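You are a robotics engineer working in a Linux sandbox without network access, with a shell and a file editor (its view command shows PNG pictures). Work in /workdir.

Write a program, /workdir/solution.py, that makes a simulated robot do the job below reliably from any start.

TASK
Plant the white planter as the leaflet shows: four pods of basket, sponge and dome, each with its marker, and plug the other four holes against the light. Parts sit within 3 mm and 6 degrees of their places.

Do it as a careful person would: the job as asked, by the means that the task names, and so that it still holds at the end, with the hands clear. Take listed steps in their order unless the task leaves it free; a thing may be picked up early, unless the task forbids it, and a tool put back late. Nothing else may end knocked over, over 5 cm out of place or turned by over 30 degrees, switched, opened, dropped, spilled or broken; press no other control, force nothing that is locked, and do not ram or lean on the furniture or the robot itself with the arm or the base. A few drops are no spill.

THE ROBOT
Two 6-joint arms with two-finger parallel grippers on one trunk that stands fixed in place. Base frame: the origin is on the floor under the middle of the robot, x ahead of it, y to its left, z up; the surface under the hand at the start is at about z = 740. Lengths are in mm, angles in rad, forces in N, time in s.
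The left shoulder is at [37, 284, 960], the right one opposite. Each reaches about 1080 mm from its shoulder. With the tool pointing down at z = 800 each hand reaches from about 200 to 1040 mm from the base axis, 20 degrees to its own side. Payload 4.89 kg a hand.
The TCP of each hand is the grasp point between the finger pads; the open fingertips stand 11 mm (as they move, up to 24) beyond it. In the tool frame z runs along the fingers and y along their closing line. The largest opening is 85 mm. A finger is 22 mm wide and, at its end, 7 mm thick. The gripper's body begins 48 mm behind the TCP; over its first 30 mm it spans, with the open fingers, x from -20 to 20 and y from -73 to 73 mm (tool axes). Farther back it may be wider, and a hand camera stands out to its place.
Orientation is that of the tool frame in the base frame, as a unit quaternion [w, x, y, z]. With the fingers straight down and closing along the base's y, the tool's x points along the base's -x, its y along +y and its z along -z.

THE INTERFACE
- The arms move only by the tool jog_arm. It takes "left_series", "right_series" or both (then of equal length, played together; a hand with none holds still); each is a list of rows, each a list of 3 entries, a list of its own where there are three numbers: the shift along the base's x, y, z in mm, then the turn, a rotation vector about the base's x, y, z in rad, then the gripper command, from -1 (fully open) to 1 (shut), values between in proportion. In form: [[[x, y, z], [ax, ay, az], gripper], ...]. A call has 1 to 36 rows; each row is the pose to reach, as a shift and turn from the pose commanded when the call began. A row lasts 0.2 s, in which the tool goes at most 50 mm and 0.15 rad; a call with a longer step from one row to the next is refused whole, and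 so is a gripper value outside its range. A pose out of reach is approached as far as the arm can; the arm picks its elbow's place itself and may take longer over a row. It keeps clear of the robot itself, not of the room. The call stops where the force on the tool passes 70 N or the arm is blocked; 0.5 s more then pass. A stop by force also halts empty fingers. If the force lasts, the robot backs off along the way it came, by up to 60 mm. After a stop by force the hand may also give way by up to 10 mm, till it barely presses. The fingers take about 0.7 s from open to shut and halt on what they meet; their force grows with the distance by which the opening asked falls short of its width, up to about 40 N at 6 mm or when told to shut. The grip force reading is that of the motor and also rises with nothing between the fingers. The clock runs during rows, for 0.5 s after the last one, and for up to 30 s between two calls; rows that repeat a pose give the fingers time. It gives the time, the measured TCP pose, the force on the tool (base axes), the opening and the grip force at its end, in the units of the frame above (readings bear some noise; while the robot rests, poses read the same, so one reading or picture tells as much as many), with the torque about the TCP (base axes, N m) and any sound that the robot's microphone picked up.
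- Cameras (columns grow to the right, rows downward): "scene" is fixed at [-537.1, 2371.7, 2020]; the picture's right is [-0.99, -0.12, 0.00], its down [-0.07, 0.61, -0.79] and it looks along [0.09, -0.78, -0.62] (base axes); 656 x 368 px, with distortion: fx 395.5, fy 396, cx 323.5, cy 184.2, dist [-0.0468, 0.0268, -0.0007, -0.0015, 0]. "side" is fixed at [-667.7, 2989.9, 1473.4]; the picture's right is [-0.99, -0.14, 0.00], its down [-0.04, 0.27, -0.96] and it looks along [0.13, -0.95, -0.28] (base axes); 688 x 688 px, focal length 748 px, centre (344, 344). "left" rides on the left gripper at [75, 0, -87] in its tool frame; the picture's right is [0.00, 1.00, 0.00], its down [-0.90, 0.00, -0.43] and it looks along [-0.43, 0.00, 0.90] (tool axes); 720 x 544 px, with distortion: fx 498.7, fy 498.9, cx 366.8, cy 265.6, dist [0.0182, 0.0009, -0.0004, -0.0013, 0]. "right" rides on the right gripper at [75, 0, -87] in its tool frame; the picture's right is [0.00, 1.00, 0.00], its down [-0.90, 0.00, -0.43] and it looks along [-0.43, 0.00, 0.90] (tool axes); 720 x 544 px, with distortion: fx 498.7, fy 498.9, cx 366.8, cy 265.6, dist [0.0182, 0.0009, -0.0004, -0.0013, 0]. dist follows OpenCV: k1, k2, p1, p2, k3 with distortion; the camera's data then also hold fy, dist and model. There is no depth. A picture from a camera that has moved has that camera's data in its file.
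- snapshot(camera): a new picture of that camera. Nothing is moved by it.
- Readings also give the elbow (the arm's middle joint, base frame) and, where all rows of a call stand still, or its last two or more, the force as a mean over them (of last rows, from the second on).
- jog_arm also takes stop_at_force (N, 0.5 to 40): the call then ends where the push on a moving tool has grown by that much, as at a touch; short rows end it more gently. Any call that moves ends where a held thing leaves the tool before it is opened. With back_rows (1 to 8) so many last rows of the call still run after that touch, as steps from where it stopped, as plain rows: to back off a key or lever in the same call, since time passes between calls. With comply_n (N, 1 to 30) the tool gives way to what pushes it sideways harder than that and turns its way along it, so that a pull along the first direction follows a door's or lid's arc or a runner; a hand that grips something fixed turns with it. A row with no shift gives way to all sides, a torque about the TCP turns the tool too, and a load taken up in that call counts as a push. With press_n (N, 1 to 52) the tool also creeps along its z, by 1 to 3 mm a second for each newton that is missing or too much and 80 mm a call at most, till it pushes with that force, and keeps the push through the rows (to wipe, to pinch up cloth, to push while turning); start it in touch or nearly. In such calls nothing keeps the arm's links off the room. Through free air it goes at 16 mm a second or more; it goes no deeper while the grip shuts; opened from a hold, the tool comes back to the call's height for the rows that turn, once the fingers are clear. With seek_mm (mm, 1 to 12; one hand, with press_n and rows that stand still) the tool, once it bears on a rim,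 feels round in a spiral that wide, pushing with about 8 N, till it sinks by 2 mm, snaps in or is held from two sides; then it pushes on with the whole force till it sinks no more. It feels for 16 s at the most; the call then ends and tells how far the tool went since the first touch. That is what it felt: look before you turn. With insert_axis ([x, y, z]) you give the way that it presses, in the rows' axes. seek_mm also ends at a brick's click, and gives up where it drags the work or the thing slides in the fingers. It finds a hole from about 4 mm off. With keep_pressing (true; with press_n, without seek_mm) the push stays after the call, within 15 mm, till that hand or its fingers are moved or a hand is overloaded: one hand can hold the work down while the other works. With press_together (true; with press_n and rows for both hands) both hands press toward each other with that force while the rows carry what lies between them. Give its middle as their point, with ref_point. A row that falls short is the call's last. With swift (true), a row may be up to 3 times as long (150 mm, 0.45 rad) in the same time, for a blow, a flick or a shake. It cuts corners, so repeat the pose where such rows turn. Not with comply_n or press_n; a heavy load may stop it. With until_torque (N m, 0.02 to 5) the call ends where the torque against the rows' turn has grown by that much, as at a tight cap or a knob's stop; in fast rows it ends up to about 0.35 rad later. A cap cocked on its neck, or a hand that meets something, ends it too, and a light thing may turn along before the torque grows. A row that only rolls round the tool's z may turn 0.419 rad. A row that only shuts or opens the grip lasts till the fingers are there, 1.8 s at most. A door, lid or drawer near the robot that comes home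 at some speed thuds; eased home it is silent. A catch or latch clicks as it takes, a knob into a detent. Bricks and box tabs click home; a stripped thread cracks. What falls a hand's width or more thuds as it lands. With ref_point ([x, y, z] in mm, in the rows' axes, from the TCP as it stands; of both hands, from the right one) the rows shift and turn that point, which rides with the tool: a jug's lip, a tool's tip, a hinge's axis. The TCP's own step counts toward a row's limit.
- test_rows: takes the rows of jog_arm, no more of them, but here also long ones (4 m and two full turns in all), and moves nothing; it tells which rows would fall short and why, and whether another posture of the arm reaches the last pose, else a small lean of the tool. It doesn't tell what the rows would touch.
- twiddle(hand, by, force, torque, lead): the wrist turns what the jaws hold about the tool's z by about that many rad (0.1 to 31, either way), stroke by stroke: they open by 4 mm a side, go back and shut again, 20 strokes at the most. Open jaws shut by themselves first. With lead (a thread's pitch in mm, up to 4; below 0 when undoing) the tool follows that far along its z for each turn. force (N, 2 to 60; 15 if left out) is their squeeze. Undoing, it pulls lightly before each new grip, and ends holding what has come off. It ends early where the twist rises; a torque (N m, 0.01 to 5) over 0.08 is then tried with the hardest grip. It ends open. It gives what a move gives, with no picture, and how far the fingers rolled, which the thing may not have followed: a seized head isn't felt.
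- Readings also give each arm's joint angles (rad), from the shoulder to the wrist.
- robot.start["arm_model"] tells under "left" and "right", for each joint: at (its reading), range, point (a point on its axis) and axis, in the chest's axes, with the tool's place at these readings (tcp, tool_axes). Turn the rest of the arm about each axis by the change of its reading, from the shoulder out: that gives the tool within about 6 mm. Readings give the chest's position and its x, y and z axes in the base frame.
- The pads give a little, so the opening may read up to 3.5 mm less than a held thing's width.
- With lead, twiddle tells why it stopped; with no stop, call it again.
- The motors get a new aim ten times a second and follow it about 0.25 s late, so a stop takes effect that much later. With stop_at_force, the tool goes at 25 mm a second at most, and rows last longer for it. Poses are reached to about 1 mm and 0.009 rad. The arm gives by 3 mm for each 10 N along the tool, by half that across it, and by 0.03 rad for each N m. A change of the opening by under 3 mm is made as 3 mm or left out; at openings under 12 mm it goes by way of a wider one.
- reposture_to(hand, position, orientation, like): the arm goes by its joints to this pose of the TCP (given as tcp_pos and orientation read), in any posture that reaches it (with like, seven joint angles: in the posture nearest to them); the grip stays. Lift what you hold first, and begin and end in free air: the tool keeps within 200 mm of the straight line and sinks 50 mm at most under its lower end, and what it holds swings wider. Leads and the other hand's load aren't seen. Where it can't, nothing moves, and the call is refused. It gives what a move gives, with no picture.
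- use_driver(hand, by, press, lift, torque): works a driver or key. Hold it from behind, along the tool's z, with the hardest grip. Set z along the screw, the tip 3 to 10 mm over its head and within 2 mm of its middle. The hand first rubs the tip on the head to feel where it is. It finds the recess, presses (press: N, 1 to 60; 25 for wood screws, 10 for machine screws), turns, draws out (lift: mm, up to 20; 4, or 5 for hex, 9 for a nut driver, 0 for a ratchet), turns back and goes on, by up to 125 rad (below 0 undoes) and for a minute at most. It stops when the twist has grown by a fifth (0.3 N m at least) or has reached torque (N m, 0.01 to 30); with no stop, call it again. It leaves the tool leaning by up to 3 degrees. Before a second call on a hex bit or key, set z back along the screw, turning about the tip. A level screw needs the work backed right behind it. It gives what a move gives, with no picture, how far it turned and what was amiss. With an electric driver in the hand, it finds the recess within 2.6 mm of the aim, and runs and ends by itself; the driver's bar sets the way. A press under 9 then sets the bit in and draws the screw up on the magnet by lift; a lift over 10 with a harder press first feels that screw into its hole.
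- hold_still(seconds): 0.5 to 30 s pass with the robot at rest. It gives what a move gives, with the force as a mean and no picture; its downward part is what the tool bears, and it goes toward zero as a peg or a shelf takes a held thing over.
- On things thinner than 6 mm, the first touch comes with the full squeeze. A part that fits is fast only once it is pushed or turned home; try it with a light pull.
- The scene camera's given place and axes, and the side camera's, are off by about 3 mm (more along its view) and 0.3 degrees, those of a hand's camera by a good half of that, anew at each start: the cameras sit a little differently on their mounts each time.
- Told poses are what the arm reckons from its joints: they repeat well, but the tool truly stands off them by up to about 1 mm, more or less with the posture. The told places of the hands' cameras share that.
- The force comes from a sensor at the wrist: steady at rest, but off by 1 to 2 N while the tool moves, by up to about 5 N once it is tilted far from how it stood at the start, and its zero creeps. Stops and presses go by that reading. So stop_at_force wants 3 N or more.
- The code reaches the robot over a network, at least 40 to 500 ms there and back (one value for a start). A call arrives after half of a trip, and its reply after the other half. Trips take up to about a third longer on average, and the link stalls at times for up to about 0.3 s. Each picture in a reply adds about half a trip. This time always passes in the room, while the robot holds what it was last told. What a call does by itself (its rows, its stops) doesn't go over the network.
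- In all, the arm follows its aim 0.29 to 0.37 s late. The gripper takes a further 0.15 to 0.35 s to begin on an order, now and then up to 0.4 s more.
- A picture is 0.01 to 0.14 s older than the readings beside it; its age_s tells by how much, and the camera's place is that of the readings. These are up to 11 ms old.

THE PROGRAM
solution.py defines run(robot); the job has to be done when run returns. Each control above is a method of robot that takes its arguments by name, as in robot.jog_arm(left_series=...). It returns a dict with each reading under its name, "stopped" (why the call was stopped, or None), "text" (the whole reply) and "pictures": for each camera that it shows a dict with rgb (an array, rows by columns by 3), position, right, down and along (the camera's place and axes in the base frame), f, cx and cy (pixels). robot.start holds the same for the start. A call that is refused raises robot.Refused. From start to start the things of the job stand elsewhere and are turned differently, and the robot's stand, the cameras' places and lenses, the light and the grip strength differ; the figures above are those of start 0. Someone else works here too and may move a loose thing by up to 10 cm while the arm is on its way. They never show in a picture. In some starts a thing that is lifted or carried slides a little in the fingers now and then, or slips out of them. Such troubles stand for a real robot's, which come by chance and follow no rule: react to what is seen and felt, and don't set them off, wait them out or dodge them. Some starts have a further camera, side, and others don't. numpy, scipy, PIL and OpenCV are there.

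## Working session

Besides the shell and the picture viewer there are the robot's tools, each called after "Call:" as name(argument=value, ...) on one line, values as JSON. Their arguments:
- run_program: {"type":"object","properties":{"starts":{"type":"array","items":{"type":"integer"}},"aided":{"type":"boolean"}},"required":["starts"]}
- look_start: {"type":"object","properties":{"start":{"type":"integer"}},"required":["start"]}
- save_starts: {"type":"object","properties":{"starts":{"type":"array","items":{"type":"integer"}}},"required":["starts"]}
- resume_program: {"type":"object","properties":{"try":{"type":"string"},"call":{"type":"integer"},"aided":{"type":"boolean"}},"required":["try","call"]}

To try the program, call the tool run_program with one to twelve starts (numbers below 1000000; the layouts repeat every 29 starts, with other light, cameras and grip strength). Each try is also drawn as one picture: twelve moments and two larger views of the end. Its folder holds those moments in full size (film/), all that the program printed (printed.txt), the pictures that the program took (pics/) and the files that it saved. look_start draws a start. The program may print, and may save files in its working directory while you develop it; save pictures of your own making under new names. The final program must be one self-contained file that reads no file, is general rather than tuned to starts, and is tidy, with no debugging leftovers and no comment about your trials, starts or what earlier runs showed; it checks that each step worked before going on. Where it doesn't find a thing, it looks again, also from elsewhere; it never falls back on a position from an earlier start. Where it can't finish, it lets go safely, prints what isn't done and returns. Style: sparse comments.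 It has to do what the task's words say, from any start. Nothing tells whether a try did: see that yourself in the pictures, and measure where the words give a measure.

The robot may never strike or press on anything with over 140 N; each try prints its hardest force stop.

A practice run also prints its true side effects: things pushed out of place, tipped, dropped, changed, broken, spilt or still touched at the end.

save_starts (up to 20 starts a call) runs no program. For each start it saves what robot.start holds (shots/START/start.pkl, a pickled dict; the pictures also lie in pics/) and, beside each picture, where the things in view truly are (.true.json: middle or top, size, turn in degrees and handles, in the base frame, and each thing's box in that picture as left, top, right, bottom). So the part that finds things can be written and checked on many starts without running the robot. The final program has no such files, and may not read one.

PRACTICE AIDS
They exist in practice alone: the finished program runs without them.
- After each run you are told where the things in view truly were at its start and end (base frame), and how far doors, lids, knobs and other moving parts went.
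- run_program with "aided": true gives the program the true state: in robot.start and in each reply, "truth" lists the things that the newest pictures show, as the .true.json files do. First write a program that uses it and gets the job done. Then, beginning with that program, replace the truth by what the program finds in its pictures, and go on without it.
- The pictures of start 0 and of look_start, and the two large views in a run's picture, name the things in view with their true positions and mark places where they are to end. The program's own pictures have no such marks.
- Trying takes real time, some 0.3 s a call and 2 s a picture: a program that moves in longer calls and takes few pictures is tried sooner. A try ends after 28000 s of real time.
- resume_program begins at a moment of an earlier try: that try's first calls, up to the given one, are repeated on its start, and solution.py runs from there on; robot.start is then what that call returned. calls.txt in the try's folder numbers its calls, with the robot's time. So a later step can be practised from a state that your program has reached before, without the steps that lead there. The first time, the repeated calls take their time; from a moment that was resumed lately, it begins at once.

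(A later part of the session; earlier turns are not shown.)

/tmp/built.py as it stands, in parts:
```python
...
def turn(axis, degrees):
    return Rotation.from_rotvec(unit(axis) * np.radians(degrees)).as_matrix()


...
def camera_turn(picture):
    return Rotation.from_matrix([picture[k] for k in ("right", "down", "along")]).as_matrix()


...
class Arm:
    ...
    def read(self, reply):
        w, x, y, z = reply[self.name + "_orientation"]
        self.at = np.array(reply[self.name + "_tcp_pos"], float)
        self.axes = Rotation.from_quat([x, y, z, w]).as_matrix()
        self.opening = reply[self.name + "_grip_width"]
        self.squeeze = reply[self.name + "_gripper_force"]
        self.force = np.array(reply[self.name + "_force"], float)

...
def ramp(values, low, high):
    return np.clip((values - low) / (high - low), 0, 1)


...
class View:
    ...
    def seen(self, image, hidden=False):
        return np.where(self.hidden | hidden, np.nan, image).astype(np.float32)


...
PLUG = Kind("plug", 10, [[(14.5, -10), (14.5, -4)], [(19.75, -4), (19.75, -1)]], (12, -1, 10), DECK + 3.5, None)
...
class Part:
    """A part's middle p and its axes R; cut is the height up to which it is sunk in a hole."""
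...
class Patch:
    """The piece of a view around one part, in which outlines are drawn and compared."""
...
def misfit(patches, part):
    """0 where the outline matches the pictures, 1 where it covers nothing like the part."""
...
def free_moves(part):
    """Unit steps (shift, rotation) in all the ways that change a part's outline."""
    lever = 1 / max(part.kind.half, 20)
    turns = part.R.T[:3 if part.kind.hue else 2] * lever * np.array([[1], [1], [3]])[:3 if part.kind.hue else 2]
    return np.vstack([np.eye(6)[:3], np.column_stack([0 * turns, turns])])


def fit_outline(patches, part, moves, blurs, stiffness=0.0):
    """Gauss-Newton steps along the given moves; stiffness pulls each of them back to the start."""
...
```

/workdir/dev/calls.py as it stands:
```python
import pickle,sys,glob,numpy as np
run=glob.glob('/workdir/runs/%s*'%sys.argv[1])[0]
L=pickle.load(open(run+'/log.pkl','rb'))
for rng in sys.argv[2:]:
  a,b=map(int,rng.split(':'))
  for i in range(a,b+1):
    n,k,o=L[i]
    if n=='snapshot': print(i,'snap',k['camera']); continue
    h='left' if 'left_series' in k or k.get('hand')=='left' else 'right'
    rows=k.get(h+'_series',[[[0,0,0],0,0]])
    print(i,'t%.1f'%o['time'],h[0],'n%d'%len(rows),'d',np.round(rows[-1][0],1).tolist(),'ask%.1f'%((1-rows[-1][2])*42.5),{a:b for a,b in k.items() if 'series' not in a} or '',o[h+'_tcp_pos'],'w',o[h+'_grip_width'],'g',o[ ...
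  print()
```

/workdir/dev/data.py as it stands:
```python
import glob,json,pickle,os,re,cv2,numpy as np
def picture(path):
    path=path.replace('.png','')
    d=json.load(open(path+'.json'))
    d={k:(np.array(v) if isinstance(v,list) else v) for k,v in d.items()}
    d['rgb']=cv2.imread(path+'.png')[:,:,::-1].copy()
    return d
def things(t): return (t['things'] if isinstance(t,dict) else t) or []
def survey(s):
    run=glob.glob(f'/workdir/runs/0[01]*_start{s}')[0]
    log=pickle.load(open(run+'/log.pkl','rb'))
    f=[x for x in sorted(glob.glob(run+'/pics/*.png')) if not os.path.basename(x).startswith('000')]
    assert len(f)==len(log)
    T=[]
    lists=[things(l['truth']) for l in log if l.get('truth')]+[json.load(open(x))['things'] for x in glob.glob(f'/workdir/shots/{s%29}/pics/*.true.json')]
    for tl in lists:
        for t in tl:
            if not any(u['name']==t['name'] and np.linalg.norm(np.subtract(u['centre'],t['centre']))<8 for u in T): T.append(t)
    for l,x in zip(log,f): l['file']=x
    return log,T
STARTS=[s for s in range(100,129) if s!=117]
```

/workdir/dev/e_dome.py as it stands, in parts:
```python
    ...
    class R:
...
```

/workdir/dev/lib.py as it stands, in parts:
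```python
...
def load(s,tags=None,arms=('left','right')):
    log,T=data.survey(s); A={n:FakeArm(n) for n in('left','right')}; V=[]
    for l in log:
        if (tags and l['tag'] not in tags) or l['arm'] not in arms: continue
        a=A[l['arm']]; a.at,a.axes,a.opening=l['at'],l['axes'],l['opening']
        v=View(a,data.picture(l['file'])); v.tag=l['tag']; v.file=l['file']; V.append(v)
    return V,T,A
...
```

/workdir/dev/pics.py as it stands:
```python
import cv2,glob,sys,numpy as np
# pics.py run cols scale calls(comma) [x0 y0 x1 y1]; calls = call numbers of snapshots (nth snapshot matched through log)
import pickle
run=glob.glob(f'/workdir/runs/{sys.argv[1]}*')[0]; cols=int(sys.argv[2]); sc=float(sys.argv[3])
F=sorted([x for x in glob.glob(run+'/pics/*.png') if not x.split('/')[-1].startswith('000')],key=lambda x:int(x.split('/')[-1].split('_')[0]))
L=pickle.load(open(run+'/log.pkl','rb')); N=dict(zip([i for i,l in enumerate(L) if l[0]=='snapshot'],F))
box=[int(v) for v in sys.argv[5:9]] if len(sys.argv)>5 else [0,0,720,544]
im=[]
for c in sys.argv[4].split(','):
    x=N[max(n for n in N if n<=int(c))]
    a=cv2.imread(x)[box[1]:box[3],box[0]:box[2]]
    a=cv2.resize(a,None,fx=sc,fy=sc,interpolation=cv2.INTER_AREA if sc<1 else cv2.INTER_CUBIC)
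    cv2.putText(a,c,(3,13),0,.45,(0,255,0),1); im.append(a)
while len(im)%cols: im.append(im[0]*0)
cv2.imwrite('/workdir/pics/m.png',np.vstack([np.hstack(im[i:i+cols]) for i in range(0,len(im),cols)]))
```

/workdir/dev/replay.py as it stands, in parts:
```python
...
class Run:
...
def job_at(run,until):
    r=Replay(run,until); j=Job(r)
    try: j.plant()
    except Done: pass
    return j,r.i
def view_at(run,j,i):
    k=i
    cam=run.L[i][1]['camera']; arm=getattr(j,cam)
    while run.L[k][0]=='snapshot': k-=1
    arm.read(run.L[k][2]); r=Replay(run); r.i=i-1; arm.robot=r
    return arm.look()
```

View /workdir/pics/m.png

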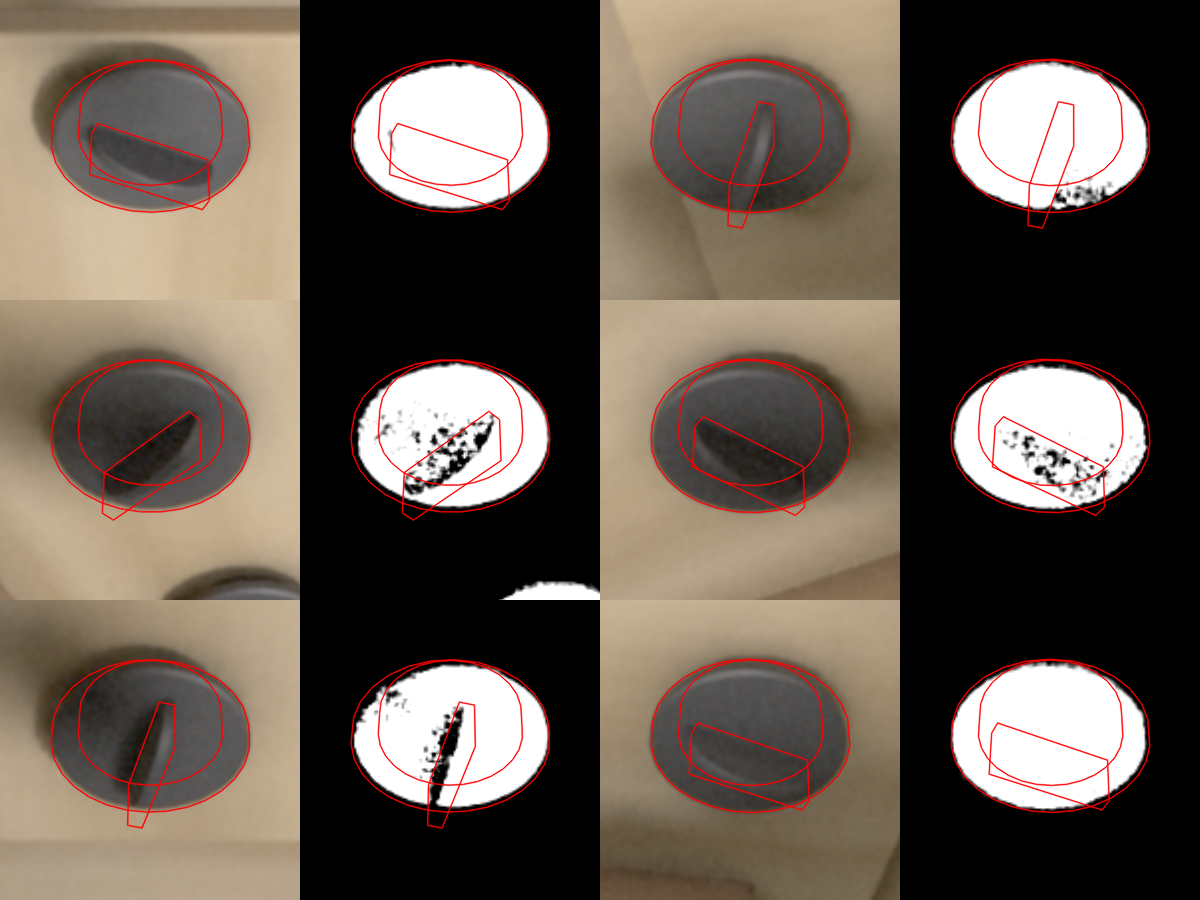

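View /workdir/pics/m2.png

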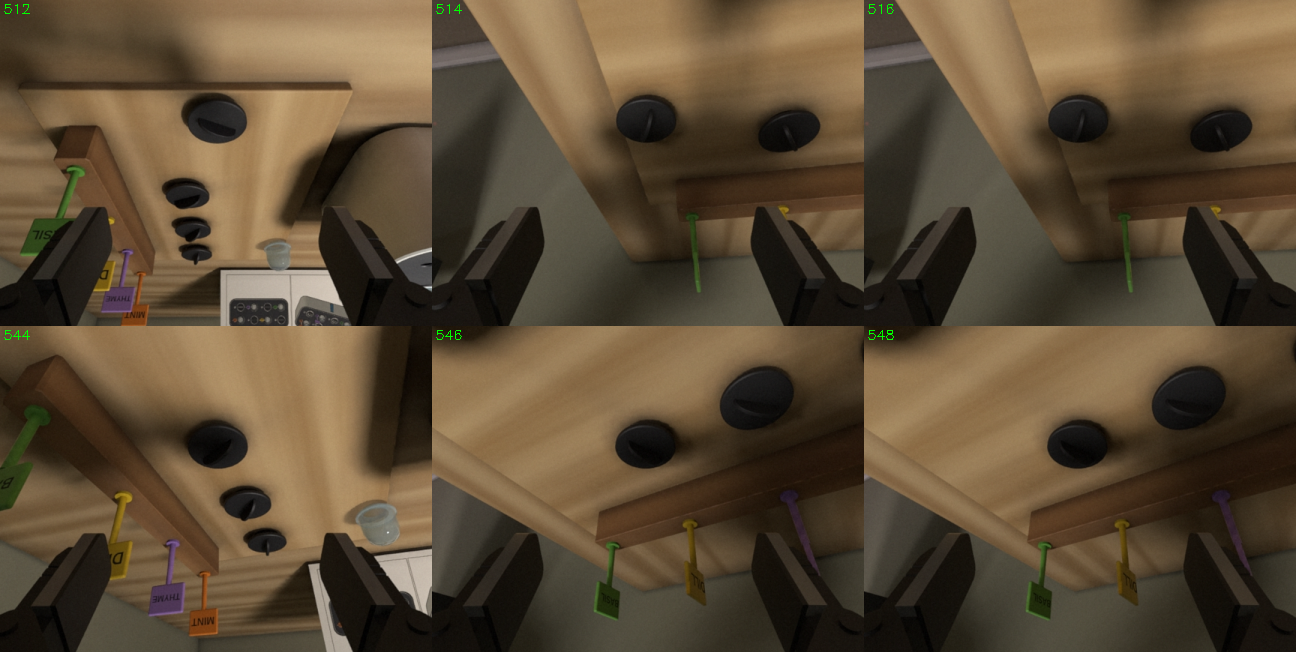

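```bash
cd /workdir/dev; cat > t13.py <<'E'
from replay import *
import lib
run=Run('014'); j,n=job_at(run,37)
data_=[]
for calls,c,yaw in(((512,514),(529,-290,759),65),((544,546),(623,-317,759),-65),((589,591),(767,-317,759),-15)):
    V=[view_at(run,j,i) for i in calls]
    I=[]
    for v in V:
        im=np.maximum(ramp(v.paler,.12,.36),ramp(-v.bright,1.3,1.8))
        I.append(v.seen(im))
    data_.append((V,I,np.array(c,float),yaw))
def half_disc(half,low,high):
    t=np.linspace(0,np.pi,9)
    return np.array([[half*np.cos(a),s,low+(high-low)*np.sin(a)] for a in t for s in(-1.2,1.2)])
for r,lo,hi,rs in [(19.75,-4,-1,14.5),(19.75,-3,-1,14.5),(19.5,-3,-1,14.5),(19.5,-3,-.5,14.5),(19.5,-2.5,-1,14.5),(19.5,-2.5,-1,14),(19.5,-3,-1,13.5),(19.25,-3,-1,13.5),(19.5,-2,-1,13.5)]:
    out=[]
    K=PLUG._replace(profile=[[(rs,-10),(rs,lo)],[(r,lo),(r,hi)]])
    for V,I,c,yaw in data_:
        p=Part(K,c+[1,-1,0],turn(Z,yaw)); p.pieces[-1]=half_disc(12.5,-1,9.5)
        pa=[Patch(v,i,p,200) for v,i in zip(V,I)]
        p=fit_outline(pa,p,np.eye(6)[:3],(1,.8,.8,.6)); m=misfit(pa,p)
        q=fit_outline(pa,p,free_moves(p),(1,.8,.8,.6,.6,.6))
        out.append('dz%.2f m%.3f t%.1f m%.3f'%((p.p-c)[2],m,q.tilt,misfit(pa,q)))
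    print(r,lo,hi,rs,' | '.join(out))
E
python t13.py
```

```text
19.75 -4 -1 14.5 dz0.51 m0.105 t6.4 m0.076 | dz0.01 m0.111 t6.3 m0.079 | dz-0.07 m0.092 t5.2 m0.060
19.75 -3 -1 14.5 dz0.26 m0.092 t5.1 m0.075 | dz-0.21 m0.101 t5.2 m0.083 | dz-0.31 m0.081 t4.4 m0.064
19.5 -3 -1 14.5 dz0.42 m0.082 t4.1 m0.073 | dz0.02 m0.097 t4.0 m0.082 | dz-0.07 m0.075 t3.7 m0.065
19.5 -3 -0.5 14.5 dz0.10 m0.091 t5.1 m0.076 | dz-0.38 m0.102 t5.4 m0.086 | dz-0.42 m0.081 t4.3 m0.065
19.5 -2.5 -1 14.5 dz0.35 m0.080 t3.8 m0.074 | dz-0.04 m0.095 t3.8 m0.087 | dz-0.14 m0.075 t3.3 m0.069
19.5 -2.5 -1 14 dz0.28 m0.072 t2.9 m0.068 | dz-0.12 m0.089 t3.4 m0.079 | dz-0.21 m0.071 t2.8 m0.065
19.5 -3 -1 13.5 dz0.29 m0.073 t3.2 m0.064 | dz-0.12 m0.088 t3.5 m0.074 | dz-0.19 m0.070 t3.1 m0.061
19.25 -3 -1 13.5 dz0.41 m0.065 t2.3 m0.063 | dz0.11 m0.083 t2.7 m0.076 | dz0.01 m0.069 t2.4 m0.065
19.5 -2 -1 13.5 dz0.09 m0.065 t1.9 m0.066 | dz-0.22 m0.082 t2.0 m0.077 | dz-0.35 m0.069 t2.4 m0.068
```

```bash
cd /workdir; grep -n "plug\|marker" runs/014_start0/printed.txt | head -40; python dev/calls.py 014 515:543 | cut -c1-200
```

```text
2:[23 0] scan right [ 659. -311.  -90.] basi(551,-385 t0 m0.22) dill(623,-386 t0 m0.33) thym(695,-385 t0 m0.18) mint(766,-386 t0 m0.24) plug(623,-319 t0 m0.09) plug(767,-319 t0 m0.13) plug(695,-319 t0 m0.11) dome(694,-245 t0 m0.10) dome(602,-253 t0 m0.10) dome(751,-213 t0 m0.11) plug(529,-292 t0 m0.08) dome(495,-174 t0 m0.16)
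77:[286 0] scan right [ 659. -311.  -90.] basi(551,-385 t0 m0.20) dill(623,-386 t0 m0.29) thym(695,-385 t0 m0.16) mint(767,-385 t0 m0.22) plug(529,-291 t0 m0.07) plug(623,-318 t0 m0.09) plug(695,-319 t0 m0.10) plug(767,-319 t0 m0.12) dome(752,-214 t0 m0.14)
81:[306 0] scan right [ 659. -311.  -90.] basi(551,-385 t0 m0.20) dill(623,-386 t0 m0.30) thym(695,-385 t0 m0.16) mint(767,-385 t0 m0.22) plug(623,-318 t0 m0.09) plug(529,-291 t0 m0.07) plug(695,-318 t0 m0.10) plug(767,-319 t0 m0.12) dome(752,-214 t0 m0.14)
85:[326 0] scan right [ 660. -311.  -90.] basi(551,-385 t0 m0.21) dill(623,-385 t0 m0.28) thym(695,-385 t0 m0.16) mint(767,-385 t0 m0.22) plug(529,-291 t0 m0.07) plug(623,-318 t0 m0.09) plug(767,-319 t0 m0.12) plug(695,-318 t0 m0.10) dome(752,-215 t0 m0.14)
89:[346 0] scan right [ 660. -311.  -90.] basi(551,-385 t0 m0.19) dill(623,-385 t0 m0.27) thym(695,-385 t0 m0.16) mint(767,-385 t0 m0.22) plug(623,-318 t0 m0.09) plug(529,-291 t0 m0.07) plug(767,-319 t0 m0.12) plug(695,-319 t0 m0.10) dome(752,-215 t0 m0.14)
93:[366 0] scan right [ 659. -311.  -90.] basi(551,-385 t0 m0.20) dill(623,-385 t0 m0.27) thym(695,-385 t0 m0.16) mint(767,-385 t0 m0.22) plug(529,-291 t0 m0.07) plug(623,-318 t0 m0.09) plug(767,-319 t0 m0.12) plug(695,-318 t0 m0.10) dome(752,-215 t0 m0.14)
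97:[386 0] scan right [ 659. -311.  -90.] basi(550,-385 t1 m0.23) dill(623,-385 t0 m0.28) thym(695,-385 t0 m0.15) mint(767,-385 t0 m0.22) plug(623,-318 t0 m0.09) plug(529,-291 t0 m0.07) plug(767,-319 t0 m0.12) plug(695,-318 t0 m0.10) dome(752,-215 t0 m0.14)
101:[406 0] scan right [ 659. -311.  -90.] basi(551,-385 t0 m0.18) dill(623,-386 t0 m0.28) thym(695,-385 t0 m0.15) mint(767,-386 t0 m0.22) plug(623,-318 t0 m0.09) plug(529,-291 t0 m0.07) plug(767,-319 t0 m0.12) plug(695,-319 t0 m0.10) dome(752,-215 t0 m0.14)
105:[426 0] scan right [ 659. -311.  -90.] basi(551,-385 t0 m0.19) dill(623,-386 t0 m0.27) thym(695,-385 t0 m0.16) mint(767,-385 t0 m0.22) plug(529,-291 t0 m0.07) plug(623,-318 t0 m0.09) plug(695,-318 t0 m0.10) plug(767,-319 t0 m0.12) dome(752,-215 t0 m0.14)
109:[446 0] scan right [ 659. -311.  -90.] basi(551,-385 t0 m0.20) dill(623,-386 t0 m0.29) thym(695,-385 t0 m0.16) mint(767,-385 t0 m0.22) plug(623,-318 t0 m0.09) plug(529,-291 t0 m0.07) plug(767,-318 t0 m0.12) plug(695,-318 t0 m0.11) dome(752,-215 t0 m0.14)
113:[466 0] scan right [ 659. -311.  -90.] basi(551,-385 t0 m0.20) dill(623,-385 t0 m0.27) thym(695,-385 t0 m0.16) mint(767,-385 t0 m0.22) plug(623,-318 t0 m0.09) plug(529,-291 t0 m0.07) plug(695,-318 t0 m0.10) plug(767,-318 t0 m0.13) dome(752,-216 t0 m0.14)
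117:[486 0] scan right [ 659. -311.  -90.] basi(551,-385 t0 m0.20) dill(623,-385 t0 m0.26) thym(695,-385 t0 m0.15) mint(767,-385 t0 m0.22) plug(623,-318 t0 m0.09) plug(529,-291 t0 m0.07) plug(695,-318 t0 m0.10) plug(767,-319 t0 m0.12) dome(752,-216 t0 m0.14)
121:[506 0] scan right [ 659. -311.  -90.] basi(551,-385 t0 m0.19) dill(623,-386 t0 m0.29) thym(695,-385 t0 m0.15) mint(767,-385 t0 m0.22) plug(623,-318 t0 m0.09) plug(529,-291 t0 m0.06) plug(695,-318 t0 m0.10) plug(767,-319 t0 m0.12) dome(752,-216 t0 m0.14)
122:[514 0] examine plug [530.4, -291.2, 760.1] t6 az-45 m0.08  | true d[1.4, -1.2, 1.1] t0 y65
133:[540 1184] release plug [800.2, -0.0, 754.3] t1 az165 m1.00 F [0.1, 0.4, 0.3] w2.4
134:[546 0] examine plug [624.2, -318.4, 759.9] t7 az-76 m0.15  | true d[1.2, -1.4, 0.9] t0 y-65
139:[558 1227] release plug [560.4, -299.8, 764.8] t0 az109 m0.84 F [0.2, 0.4, 0.9] w2.4
140:[564 0] examine plug [696.4, -318.0, 760.4] t6 az-40 m0.12  | true d[1.4, -1.0, 1.4] t0 y-40
149:[585 1279] release plug [659.9, 92.1, 838.5] t0 az161 m0.29 F [0.0, -0.2, 0.8] w2.4
150:[591 0] examine plug [768.7, -317.9, 760.3] t6 az-26 m0.10  | true d[1.7, -0.9, 1.3] t0 y-15
162:Trying again: the plug did not go into its hole
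164:[622 1358] release plug [531.0, -510.0, 754.3] t1 az-129 m0.26 F [-0.2, 0.6, -1.6] w2.4
165:[630 0] scan right [ 659. -311.  -90.] basi(551,-385 t0 m0.22) dill(623,-386 t0 m0.30) thym(695,-385 t0 m0.16) mint(767,-385 t0 m0.22) plug(556,-302 t0 m0.08) dome(752,-216 t0 m0.14) plug(530,-509 t0 m0.11)
166:[635 0] examine plug [532.0, -509.6, 750.0] t0 az0 m0.10  | true d[1.0, -1.6, 0.0] t0 y-59
170:[644 1409] release plug [530.1, -510.2, 750.7] t2 az137 m0.00 F [-0.8, 0.9, -1.9] w2.4
171:[652 0] scan right [ 659. -311.  -90.] basi(551,-385 t1 m0.21) dill(623,-385 t0 m0.28) thym(695,-385 t0 m0.16) mint(767,-385 t0 m0.22) plug(556,-301 t0 m0.07) dome(752,-216 t0 m0.13) plug(528,-508 t0 m0.11)
172:[657 0] examine plug [529.2, -509.1, 750.9] t5 az-106 m0.07  | true d[0.2, -2.1, 0.9] t0 y-60
176:[666 1460] release plug [530.1, -510.2, 752.0] t2 az120 m0.00 F [-0.7, 0.9, -1.0] w2.4
177:[674 0] scan right [ 660. -311.  -90.] basi(551,-385 t0 m0.20) dill(623,-385 t0 m0.26) thym(695,-385 t0 m0.16) mint(767,-385 t0 m0.22) plug(556,-302 t0 m0.07) dome(752,-216 t0 m0.14) plug(528,-510 t0 m0.11)
178:[679 0] examine plug [530.0, -510.7, 750.0] t0 az0 m0.09  | true d[1.0, -1.7, 0.0] t0 y-60
181:Trying again: the plug slipped out of the fingers
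182:[686 1509] release plug [530.6, -511.3, 795.6] t0 az-96 m0.00 F [-0.3, 0.6, -3.5] w0.0
183:[694 0] scan right [ 659. -311.  -90.] basi(551,-385 t0 m0.21) dill(623,-386 t0 m0.28) thym(695,-385 t0 m0.17) mint(767,-385 t0 m0.21) plug(556,-302 t0 m0.08) dome(752,-216 t0 m0.14) plug(529,-510 t0 m0.11)
184:[699 0] examine plug [530.4, -511.4, 750.0] t0 az0 m0.09  | true d[0.4, -2.4, 0.0] t0 y-64
188:[708 1561] release plug [530.1, -509.6, 751.2] t2 az111 m0.00 F [0.2, 1.0, -3.3] w2.4
189:[716 0] scan right [ 659. -311.  -90.] basi(551,-385 t0 m0.20) dill(623,-385 t0 m0.28) thym(695,-385 t0 m0.17) mint(767,-385 t0 m0.22) plug(556,-302 t0 m0.08) dome(752,-216 t0 m0.14) plug(527,-508 t0 m0.11)
190:[721 0] examine plug [529.1, -509.0, 750.0] t0 az0 m0.09  | true d[1.1, -2.0, 0.0] t0 y-60
194:[730 1614] release plug [529.7, -510.0, 751.8] t2 az116 m0.00 F [0.1, 0.8, -2.5] w2.4
195:[738 0] scan right [ 659. -311.  -90.] basi(551,-385 t0 m0.20) dill(623,-385 t0 m0.27) thym(695,-385 t0 m0.15) mint(767,-385 t0 m0.21) plug(556,-302 t0 m0.08) dome(752,-216 t0 m0.13) plug(527,-508 t0 m0.11)
196:[743 0] examine plug [528.9, -508.5, 750.5] t6 az-107 m0.07  | true d[0.9, -1.5, 0.5] t0 y-60
515 t1133.8 r n2 d [0.0, 0.0, 0.0] ask24.0  [536.9, -256.4, 854.6] w 24.0 g 0.0 F [0.5, -0.7, -3.3]  
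516 t1138.4 r n19 d [-1.0, -26.0, -19.1] ask24.0  [535.2, -282.6, 835.9] w 24.0 g 0.0 F [0.9, -0.3, -1.2]  
517 t1141.6 r n12 d [-0.5, -13.7, -10.0] ask24.0  [534.9, -296.4, 825.5] w 24.0 g 0.0 F [-0.1, -0.3, -0.5]  
518 snap right
519 t1143.4 r n4 d [-0.7, 3.6, -19.8] ask24.0  [534.3, -292.6, 805.3] w 24.0 g 0.0 F [0.0, 0.4, -0.1]  
520 t1145.6 r n7 d [-2.5, 0.2, -19.6] ask24.0 {'stop_at_force': 5} [531.8, -292.9, 786.2] w 24.0 g 0.1 F [-0.2, 0.1, -0.7]  
521 t1147.4 r n2 d [0.0, 0.0, 0.0] ask0.0  [532.1, -293.1, 786.7] w 2.4 g 33.2 F [-0.3, -1.1, 1.7]  
522 t1150.4 r n11 d [0.0, 0.0, 55.0] ask0.0  [531.9, -293.0, 841.1] w 2.4 g 34.2 F [-0.1, 0.1, -1.1]  
523 t1152.6 r n6 d [0.0, 0.0, 30.6] ask0.0  [531.7, -292.5, 871.8] w 2.4 g 34.1 F [0.7, 0.1, -1.2]  
524 snap right
525 t1158.4 r n23 d [128.4, 380.3, 18.3] ask0.0  [660.7, 87.7, 890.3] w 2.4 g 34.0 F [0.6, -0.4, -1.0]  
526 snap right
527 t1160.7 r n6 d [-0.5, 1.1, -18.1] ask0.0  [660.3, 88.8, 871.7] w 2.4 g 33.8 F [0.1, -0.1, -0.8]  
528 t1162.5 r n9 d [-0.5, -1.7, -10.6] ask0.0 {'stop_at_force': 4} [659.8, 88.0, 868.5] w 2.4 g 34.0 F [-0.2, 0.0, -0.2] stopped in row 6 (right hand): the force on the tool changed by as much as  
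529 t1164.1 r n4 d [0.0, 0.0, 21.7] ask0.0  [660.0, 88.0, 890.1] w 2.4 g 34.0 F [0.3, -0.8, -1.5]  
530 t1166.1 r n5 d [0.0, 80.0, 40.0] ask0.0  [659.4, 168.2, 929.9] w 2.4 g 33.9 F [0.2, -0.2, -1.0]  
531 snap right
532 t1168.2 r n5 d [0.9, -81.3, -41.2] ask0.0  [660.3, 87.0, 888.9] w 2.4 g 34.1 F [-0.1, 0.2, -1.5]  
533 snap right
534 t1170.4 r n6 d [0.2, 1.0, -18.3] ask0.0  [660.5, 87.8, 870.2] w 2.4 g 34.3 F [-0.1, 0.1, -0.8]  
535 t1172.1 r n8 d [-0.4, -1.5, -9.0] ask0.0 {'stop_at_force': 4} [660.5, 87.6, 868.6] w 2.4 g 34.2 F [-0.3, 0.3, 0.4] stopped in row 5 (right hand): the force on the tool changed by as much as  
536 t1173.7 r n4 d [0.0, 0.0, 20.2] ask0.0  [661.1, 87.6, 888.4] w 2.4 g 34.0 F [0.5, -0.7, -2.0]  
537 t1175.6 r n5 d [0.0, 80.0, 40.2] ask0.0  [660.8, 167.1, 929.2] w 2.4 g 33.8 F [0.6, -1.2, -1.7]  
538 snap right
539 t1181.2 r n18 d [134.2, -168.3, -129.8] ask0.0  [795.0, -1.1, 799.1] w 2.4 g 33.9 F [-0.2, 0.3, -0.5]  
540 t1184.0 r n10 d [-0.0, 0.1, -24.9] ask0.0 {'stop_at_force': 4} [795.2, -1.0, 777.4] w 2.4 g 34.0 F [0.1, 0.4, 0.3] stopped in row 10 (right hand): the force on the tool changed by as much as 
541 t1185.6 r n2 d [0.0, 0.0, 0.0] ask16.4  [795.2, -1.0, 777.4] w 15.9 g 0.1 F [-0.2, 0.3, -0.4]  
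542 t1187.4 r n5 d [0.1, 0.0, 45.0] ask16.4  [795.4, -1.1, 822.7] w 15.9 g 0.2 F [-0.5, -0.5, -0.5]  
543 t1192.2 r n18 d [-204.9, -304.6, 32.2] ask85.0  [590.5, -305.6, 854.4] w 85.2 g 0.1 F [-0.2, 1.6, -1.4]  
```

```bash
cd /workdir/dev; cat > t14.py <<'E'
from replay import *
run=Run('014'); L=run.L
s=L[0][2]
print({k:v for k,v in s['pictures']['right'].items()})
print(s['right_orientation'],s['right_tcp_pos'])
class R_: start=s
a=Arm(R_,'right'); print(a.camera_at,a.camera_axes)
for i in list(range(1,25))+list(range(510,540)):
    if L[i][0]=='snapshot' and L[i][1]['camera']=='right':
        k=i
        while L[k][0]=='snapshot': k-=1
        a.read(L[k][2]); pic=L[i][2]['pictures']['right']
        axes=camera_turn(pic).T@a.camera_axes; at=pic['position']-axes@a.camera_at
        print(i,(at-a.at).round(2),np.degrees(Rotation.from_matrix(axes@a.axes.T).as_rotvec()).round(2),(a.axes.T@(pic['position']-a.at)).round(2),L[k][2]['right_orientation'],pic['position'],pic['right'])
E
python t14.py
```

```text
{'position': array([ 561.7, -420.4, 1134.4]), 'right': array([ 1.8e-03,  1.0e+00, -6.0e-04]), 'down': array([ 0.9027, -0.0014,  0.4304]), 'along': array([ 0.4304, -0.0013, -0.9027]), 'f': 498.7, 'cx': 366.8, 'cy': 265.6, 'fy': 498.9, 'dist': array([ 0.0182,  0.0009, -0.0004, -0.0013,  0.    ]), 'model': 'radial', 'age_s': 0.017}
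[0.0, 0.001, 1.0, 0.0] [636.1, -419.5, 1046.2]
[ 74.3980512   -1.04879805 -88.2       ] [[ 1.88452557e-04  9.99999811e-01  5.85441736e-04]
 [-9.02649417e-01  4.22066981e-04 -4.30376408e-01]
 [-4.30376574e-01 -4.47343107e-04  9.02649325e-01]]
2 [-0.19 -0.07 -0.28] [0.08 0.07 0.03] [ 74.43  -1.28 -87.97] [-0.107, 0.0, 0.994, -0.002] [ 437.5 -279.7 1337.2] [-0.0012  1.     -0.0032]
4 [-0.23  0.07 -0.1 ] [ 0.02  0.04 -0.05] [ 74.59  -0.93 -88.17] [0.037, -0.001, 0.999, 0.003] [ 540.6 -280.4 1333.5] [-0.0015  1.      0.0056]
12 [ 1.58 -0.05  0.07] [ 0.03 -0.04 -0.08] [ 74.03   0.52 -88.29] [-0.002, 0.642, 0.767, 0.004] [ 608.9   63.3 1117.6] [0.9846 0.1749 0.0038]
14 [-0.15 -0.    0.07] [ 0.01 -0.04 -0.1 ] [ 74.64  -0.99 -88.18] [-0.116, -0.001, 0.993, 0.002] [ 599.1  -27.7 1111.2] [-1.0e-04  1.0e+00  3.9e-03]
16 [-0.31 -1.48  0.03] [-0.03  0.01 -0.  ] [ 75.87  -1.02 -88.26] [-0.003, -0.64, 0.768, -0.002] [ 607.2 -120.6 1117.3] [-9.837e-01  1.802e-01  3.000e-04]
19 [ 1.33 -0.09 -0.13] [ 0.04 -0.01  0.04] [ 7.362e+01 -4.000e-02 -8.804e+01] [0.04, 0.498, 0.866, -0.024] [ 561.7 -127.8 1189.5] [ 0.864   0.5036 -0.0018]
21 [-0.12 -0.03 -0.17] [ 0.12  0.01 -0.07] [ 74.52  -1.16 -88.04] [0.032, -0.001, 0.999, -0.003] [ 480.2 -293.3 1195.1] [-7.0e-04  1.0e+00 -4.5e-03]
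23 [-0.67 -1.37 -0.12] [ 0.02  0.16 -0.02] [ 75.82  -1.38 -88.08] [-0.02, -0.498, 0.867, -0.009] [ 591.2 -406.6 1212.1] [-0.8637  0.5039  0.0064]
510 [-0.32 -0.48 -0.04] [-0.02  0.06  0.03] [ 74.86  -1.28 -88.37] [0.118, -0.338, 0.933, 0.042] [ 496.8 -132.  1083.7] [-0.6407  0.7677 -0.0017]
512 [ 0.45  0.23 -0.32] [ 0.08 -0.05  0.02] [ 74.21  -0.93 -87.65] [0.228, 0.0, 0.974, 0.002] [ 388.3 -292.1  900.5] [-0.0012  1.      0.0047]
514 [ 1.94 -1.45 -0.31] [-0.05 -0.02  0.01] [ 73.62   1.06 -87.38] [0.146, 0.745, 0.626, -0.175] [ 556.2 -153.4  900.3] [ 0.985  -0.1725 -0.0016]
518 [-0.89 -1.12 -0.05] [-0.02  0.08 -0.09] [ 75.73  -0.68 -88.24] [-0.009, -0.536, 0.842, 0.053] [ 509.7 -372.2  910. ] [-0.9018  0.4207  0.0994]
524 [-0.39 -1.61  0.03] [ 0.03  0.04 -0.05] [ 76.08  -0.73 -88.18] [-0.003, -0.691, 0.722, 0.001] [ 529.6 -368.3  960.2] [-0.999   0.0445  0.0058]
526 [-0.36 -1.71  0.01] [ 0.05  0.09 -0.13] [ 76.19  -0.73 -88.1 ] [-0.01, -0.695, 0.719, -0.005] [659.5  13.4 980. ] [-0.9993  0.036   0.0077]
531 [-0.48 -1.53  0.29] [ 0.04 -0.02 -0.1 ] [ 76.01  -0.46 -88.4 ] [-0.011, -0.695, 0.719, -0.004] [ 658.2   94.1 1019.9] [-0.9993  0.0355  0.0087]
533 [-0.39 -1.75  0.16] [0.03 0.02 0.02] [ 76.21  -0.8  -88.25] [-0.016, -0.692, 0.722, -0.01] [658.7  14.1 979.9] [-0.9991  0.0419  0.0075]
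538 [-0.69 -1.2  -0.04] [ 0.03  0.02 -0.01] [ 75.67  -0.44 -88.08] [-0.016, -0.691, 0.723, -0.008] [ 658.9   94.5 1019.8] [-0.9989  0.0454  0.0104]
```

```bash
cd /workdir/dev; cat > t14.py <<'E'
from replay import *
import json
def fit(items,tag):
    A=[];b=[];r=[]
    for at,axes,pic in items:
        A.append(np.hstack([axes,np.eye(3)])); b.append(pic['position']-at)
    A=np.vstack(A); b=np.concatenate(b); x=np.linalg.lstsq(A,b,rcond=None)[0]
    nom=np.array([[0,1,0],[-np.cos(np.radians(25.5)),0,-np.sin(np.radians(25.5))],[-np.sin(np.radians(25.5)),0,np.cos(np.radians(25.5))]])
    r=np.concatenate([np.degrees(Rotation.from_matrix(camera_turn(pic).T@nom@axes.T).as_rotvec()) for at,axes,pic in items])
    y=np.linalg.lstsq(A,r,rcond=None)[0]
    print(tag,len(items),'c',x[:3].round(2),'e',x[3:].round(2),'res',(A@x-b).std().round(2),'| m',y[:3].round(2),'E',y[3:].round(2),'res',(A@y-r).std().round(2))
for d in sorted(glob.glob('/workdir/runs/01[4-9]*')+glob.glob('/workdir/runs/02*')):
    try: L=pickle.load(open(d+'/log.pkl','rb'))
    except Exception as e: continue
    s=L[0][2]
    class R_: start=s
    for name in('left','right'):
        a=Arm(R_,name); items=[]
        for i in range(1,len(L)):
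            if L[i][0]=='snapshot' and L[i][1]['camera']==name:
                k=i
                while L[k][0]=='snapshot': k-=1
                a.read(L[k][2]); items.append((a.at,a.axes,L[i][2]['pictures'][name]))
        if len(items)>5: fit(items,d[14:]+' '+name)
import data
for s in range(100,112):
    log,T=data.survey(s)
    for name in('left','right'):
        fit([(l['at'],l['axes'],data.picture(l['file'])) for l in log if l['arm']==name],'%d %s'%(s,name))
E
python t14.py
```

```text
014_start0 left 52 c [ 7.505e+01  3.000e-02 -8.729e+01] e [0.17 0.29 0.47] res 0.17 | m [ 0.01  0.02 -0.01] E [ 0.01  0.01 -0.02] res 0.04
014_start0 right 320 c [ 7.501e+01  2.000e-02 -8.738e+01] e [ 0.63 -1.02  0.81] res 0.17 | m [0.   0.02 0.  ] E [ 0.01  0.02 -0.01] res 0.04
100 left 9 c [ 75.12  -0.19 -87.36] e [0.05 0.6  0.37] res 0.15 | m [-0.01 -0.01  0.07] E [0.01 0.01 0.15] res 0.04
100 right 9 c [ 7.501e+01 -5.000e-02 -8.735e+01] e [ 1.07 -0.59  0.85] res 0.21 | m [-0.01  0.04 -0.01] E [-0.01 -0.05  0.08] res 0.04
101 left 9 c [ 7.515e+01  6.000e-02 -8.738e+01] e [-0.06  0.17  0.19] res 0.2 | m [-0.03  0.    0.04] E [-0.03  0.02 -0.03] res 0.05
101 right 9 c [ 7.505e+01 -4.000e-02 -8.723e+01] e [0.89 0.42 0.79] res 0.28 | m [-0.02 -0.04  0.06] E [ 0.    0.06 -0.  ] res 0.05
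102 left 8 c [ 7.492e+01 -4.000e-02 -8.722e+01] e [-0.3  -0.1   0.45] res 0.12 | m [-0.03 -0.    0.05] E [-0.06 -0.04  0.06] res 0.03
102 right 7 c [ 74.93   0.19 -86.89] e [-0.65  0.9   1.31] res 0.19 | m [0.   0.05 0.05] E [-0.01 -0.07  0.03] res 0.04
103 left 7 c [ 75.1   -0.12 -86.81] e [ 0.38 -0.11  0.73] res 0.16 | m [-0.01  0.    0.06] E [0.01 0.01 0.11] res 0.04
103 right 8 c [ 7.509e+01  3.000e-02 -8.729e+01] e [-0.81 -0.6   0.76] res 0.17 | m [-0.01  0.04  0.02] E [-0.    0.02  0.09] res 0.05
104 left 6 c [ 7.508e+01 -5.000e-02 -8.709e+01] e [0.1  0.26 0.56] res 0.18 | m [ 0.03  0.06 -0.04] E [ 0.1  -0.06 -0.06] res 0.04
104 right 7 c [ 75.13   0.1  -87.5 ] e [ 0.59 -1.04  0.49] res 0.12 | m [0.05 0.02 0.07] E [0.14 0.   0.04] res 0.03
105 left 9 c [ 75.06  -0.13 -87.92] e [-0.39  0.32 -0.37] res 0.18 | m [-0.02  0.02 -0.03] E [-0.   -0.    0.04] res 0.05
105 right 9 c [ 75.02   0.24 -87.65] e [0.55 0.16 0.17] res 0.17 | m [-0.03  0.03  0.04] E [0.04 0.03 0.09] res 0.03
106 left 9 c [ 7.491e+01 -4.000e-02 -8.743e+01] e [-0.27  0.52  0.31] res 0.14 | m [-0.   -0.02  0.02] E [0.02 0.07 0.04] res 0.04
106 right 9 c [ 7.501e+01  2.000e-02 -8.787e+01] e [ 1.1  -0.37  0.48] res 0.21 | m [-0.02  0.03  0.11] E [0.04 0.03 0.12] res 0.06
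107 left 9 c [ 74.86   0.16 -87.59] e [-0.27 -0.03  0.09] res 0.2 | m [-0.02  0.06 -0.08] E [-0.   -0.09 -0.05] res 0.05
107 right 9 c [ 75.14  -0.13 -86.8 ] e [0.71 0.65 1.18] res 0.18 | m [-0.03 -0.01 -0.04] E [-0.   -0.04  0.02] res 0.03
108 left 7 c [ 75.04   0.25 -87.41] e [-0.06  0.14  0.28] res 0.12 | m [ 0.01 -0.01 -0.04] E [ 0.02  0.03 -0.06] res 0.04
108 right 7 c [ 7.522e+01 -4.000e-02 -8.736e+01] e [ 1.14 -0.29  0.98] res 0.22 | m [ 0.   -0.   -0.18] E [-0.04 -0.01 -0.23] res 0.04
109 left 8 c [ 7.506e+01  8.000e-02 -8.711e+01] e [-0.3   0.04  0.41] res 0.16 | m [-0.01  0.03  0.1 ] E [ 0.06 -0.01  0.1 ] res 0.04
109 right 8 c [ 75.19   0.33 -87.73] e [0.84 0.77 0.51] res 0.15 | m [ 0.   -0.02  0.05] E [0.05 0.08 0.01] res 0.05
110 left 8 c [ 75.1   -0.12 -86.87] e [0.12 0.46 0.83] res 0.18 | m [-0.04  0.03 -0.07] E [-0.02 -0.   -0.09] res 0.05
110 right 8 c [ 75.18   0.11 -87.27] e [ 0.81 -0.94  0.98] res 0.18 | m [0.01 0.02 0.04] E [0.06 0.01 0.01] res 0.04
111 left 7 c [ 7.508e+01 -4.000e-02 -8.751e+01] e [-0.3  -0.09  0.04] res 0.1 | m [-0.02 -0.02  0.06] E [-0.09 -0.    0.07] res 0.04
111 right 7 c [ 7.504e+01  6.000e-02 -8.727e+01] e [0.25 0.78 0.61] res 0.12 | m [0.02 0.06 0.03] E [-0.02 -0.03 -0.01] res 0.06
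```

```bash
cd /workdir
cat dev/e_dome2.py; head -c 2500 runs/021_start1/printed.txt
```

```text
def run(robot):
    S=robot.start; g=lambda a:1-a/42.5
    def st(o): return '%.1f/%.1f F%s %s %s'%(o['right_grip_width'],o['right_gripper_force'],o['right_force'],o['right_tcp_pos'],(o['stopped'] or '')[:70])+(' CRACK' if 'crack' in o['text'] else '')
    print(st(S))
    for i in range(6):
        robot.snapshot(camera='right')
        o=robot.jog_arm(right_series=[[[0,0,0],[0,0,0],g(42)]]*3+[[[0,0,0],[0,0,.0646],g(42)]]*2); print('open',st(o))
        o=robot.jog_arm(right_series=[[[0,0,0],[0,0,0],g(37.3)]]*2); print('  close',st(o))
    print(o['text'])
[479.0, -260.0, 765.0] 32.5>z-5.0 32.8/1.7 F3.3 up32.8/1.8 | 31.6>z-4.3 32.5/2.6 F4.2 up32.5/2.3 | 32.5>z-5.2 32.8/1.7 F2.1 up32.8/1.5 | 32.8>z-5.0 32.8/1.4 F1.7 up33.3/1.1 | 31.9>z-5.2 31.1/9.0 F2.1 up31.1/9.5 | 32.8>z-5.2 33.3/1.2 F1.6 up33.3/1.5 | 32.8>z-5.5 33.3/1.4 F1.4 up33.3/0.8 | 31.1>z1.9 31.9/3.1 F0.3s up31.9/2.9 | 31.9>z-4.3 32.8/3.5 F4.0 up32.8/2.8
[551.0, -233.0, 765.0] 32.5>z-5.3 32.8/1.3 F1.7 up32.8/1.1 | 31.9>z0.9 32.5/2.1 F-0.2s up31.6/0.2!
[623.0, -263.0, 765.0] 32.5>z-5.4 32.8/1.3 F2.7 up32.8/1.2 | 31.9>z-4.6 32.5/2.4 F3.4 up32.5/2.2 | 32.5>z-5.3 32.8/1.4 F1.8 up32.8/1.4 | 32.8>z-5.3 33.3/0.9 F0.8 up33.3/0.8 | 31.9>z-5.6 32.5/2.1 F0.6 up32.5/3.1 | 32.5>z-4.9 32.8/2.0 F2.5 up32.8/1.5 | 32.5>z-4.6 32.8/1.0 F1.4 up32.8/0.6 | 31.9>z-4.5 32.5/2.5 F3.3 up32.5/2.3 | 32.5>z-5.0 32.8/1.4 F1.8 up32.8/1.4
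```

```bash
cd /workdir; python dev/pics.py 014 2 0.9 114,116,508,510 
```

```text
(no output)
```

View /workdir/pics/m.png

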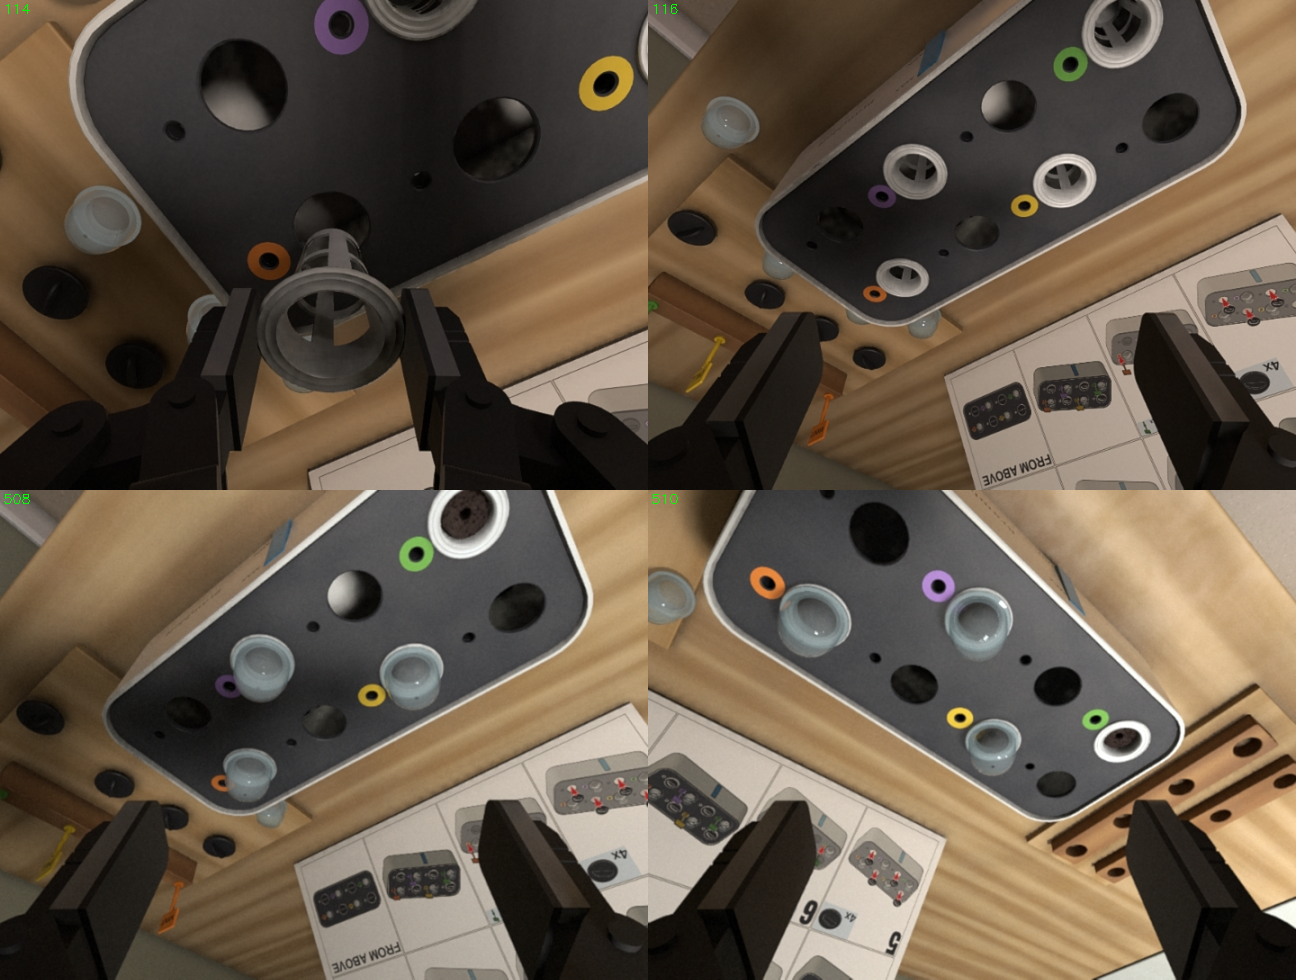

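```bash
cd /workdir; ls runs/021_start1; awk '/^def run\(robot\)/{n++} n>=2' solution.py | head -70
```

```text
calls.txt
film
film.png
pics
printed.txt
solution.py
def run(robot):
    arm=Arm(robot,'right')
    arm.play(arm.way(arm.p,arm.R,np.array([560,-280,1100.]),upright_tool()))
    T=robot.snapshot(camera='right')['truth']; T=T['things'] if isinstance(T,dict) else T
    last={'crack':0}
    f=robot.jog_arm
    class R:
        def jog_arm(s,**k):
            o=f(**k); last['crack']+='crack' in o['text']; return o
    arm.robot=R()
    D=[t for t in T if t['name']=='pod dome' and t['tilt']<2]
    for k,t in enumerate(D):
        c=np.array(t['centre']); out=[]; last['crack']=0
        arm.play(arm.way(arm.p,arm.R,c+80*Z,upright_tool()),settle=2)
        for i in range(9):
            ask=[32.5,31.6,32.2][i%3]; R0=upright_tool(-20+5*i); step=[0.8,1.5,3][i//3]
            arm.home_in(c+(23.4+17)*Z,R0,8,settle=2); arm.set_opening(ask); w0=arm.opening
            arm.home_in(c+(23.4+7)*Z,R0,5,settle=0)
            s=arm.home_in(c+(23.4-5.5)*Z,R0,step,stop_at_force=10)
            o='%.1f>z%.1f %.1f/%.1f F%.1f%s'%(w0,arm.at[2]-23.4-c[2],arm.opening,arm.squeeze,arm.force[2],'s' if s else '')
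            p=arm.p; s=arm.play([(p+d*Z,arm.R) for d in (3,10,25,50,70,50,25,10,5,2,0.5)])
            out.append(o+' up%.1f/%.1f%s%s'%(arm.opening,arm.squeeze,'s' if s else '','!'*last['crack']))
            arm.set_opening(42.)
            if last['crack']: break
        print(t['centre'],' | '.join(out))
        arm.slide(70*Z,20)
```

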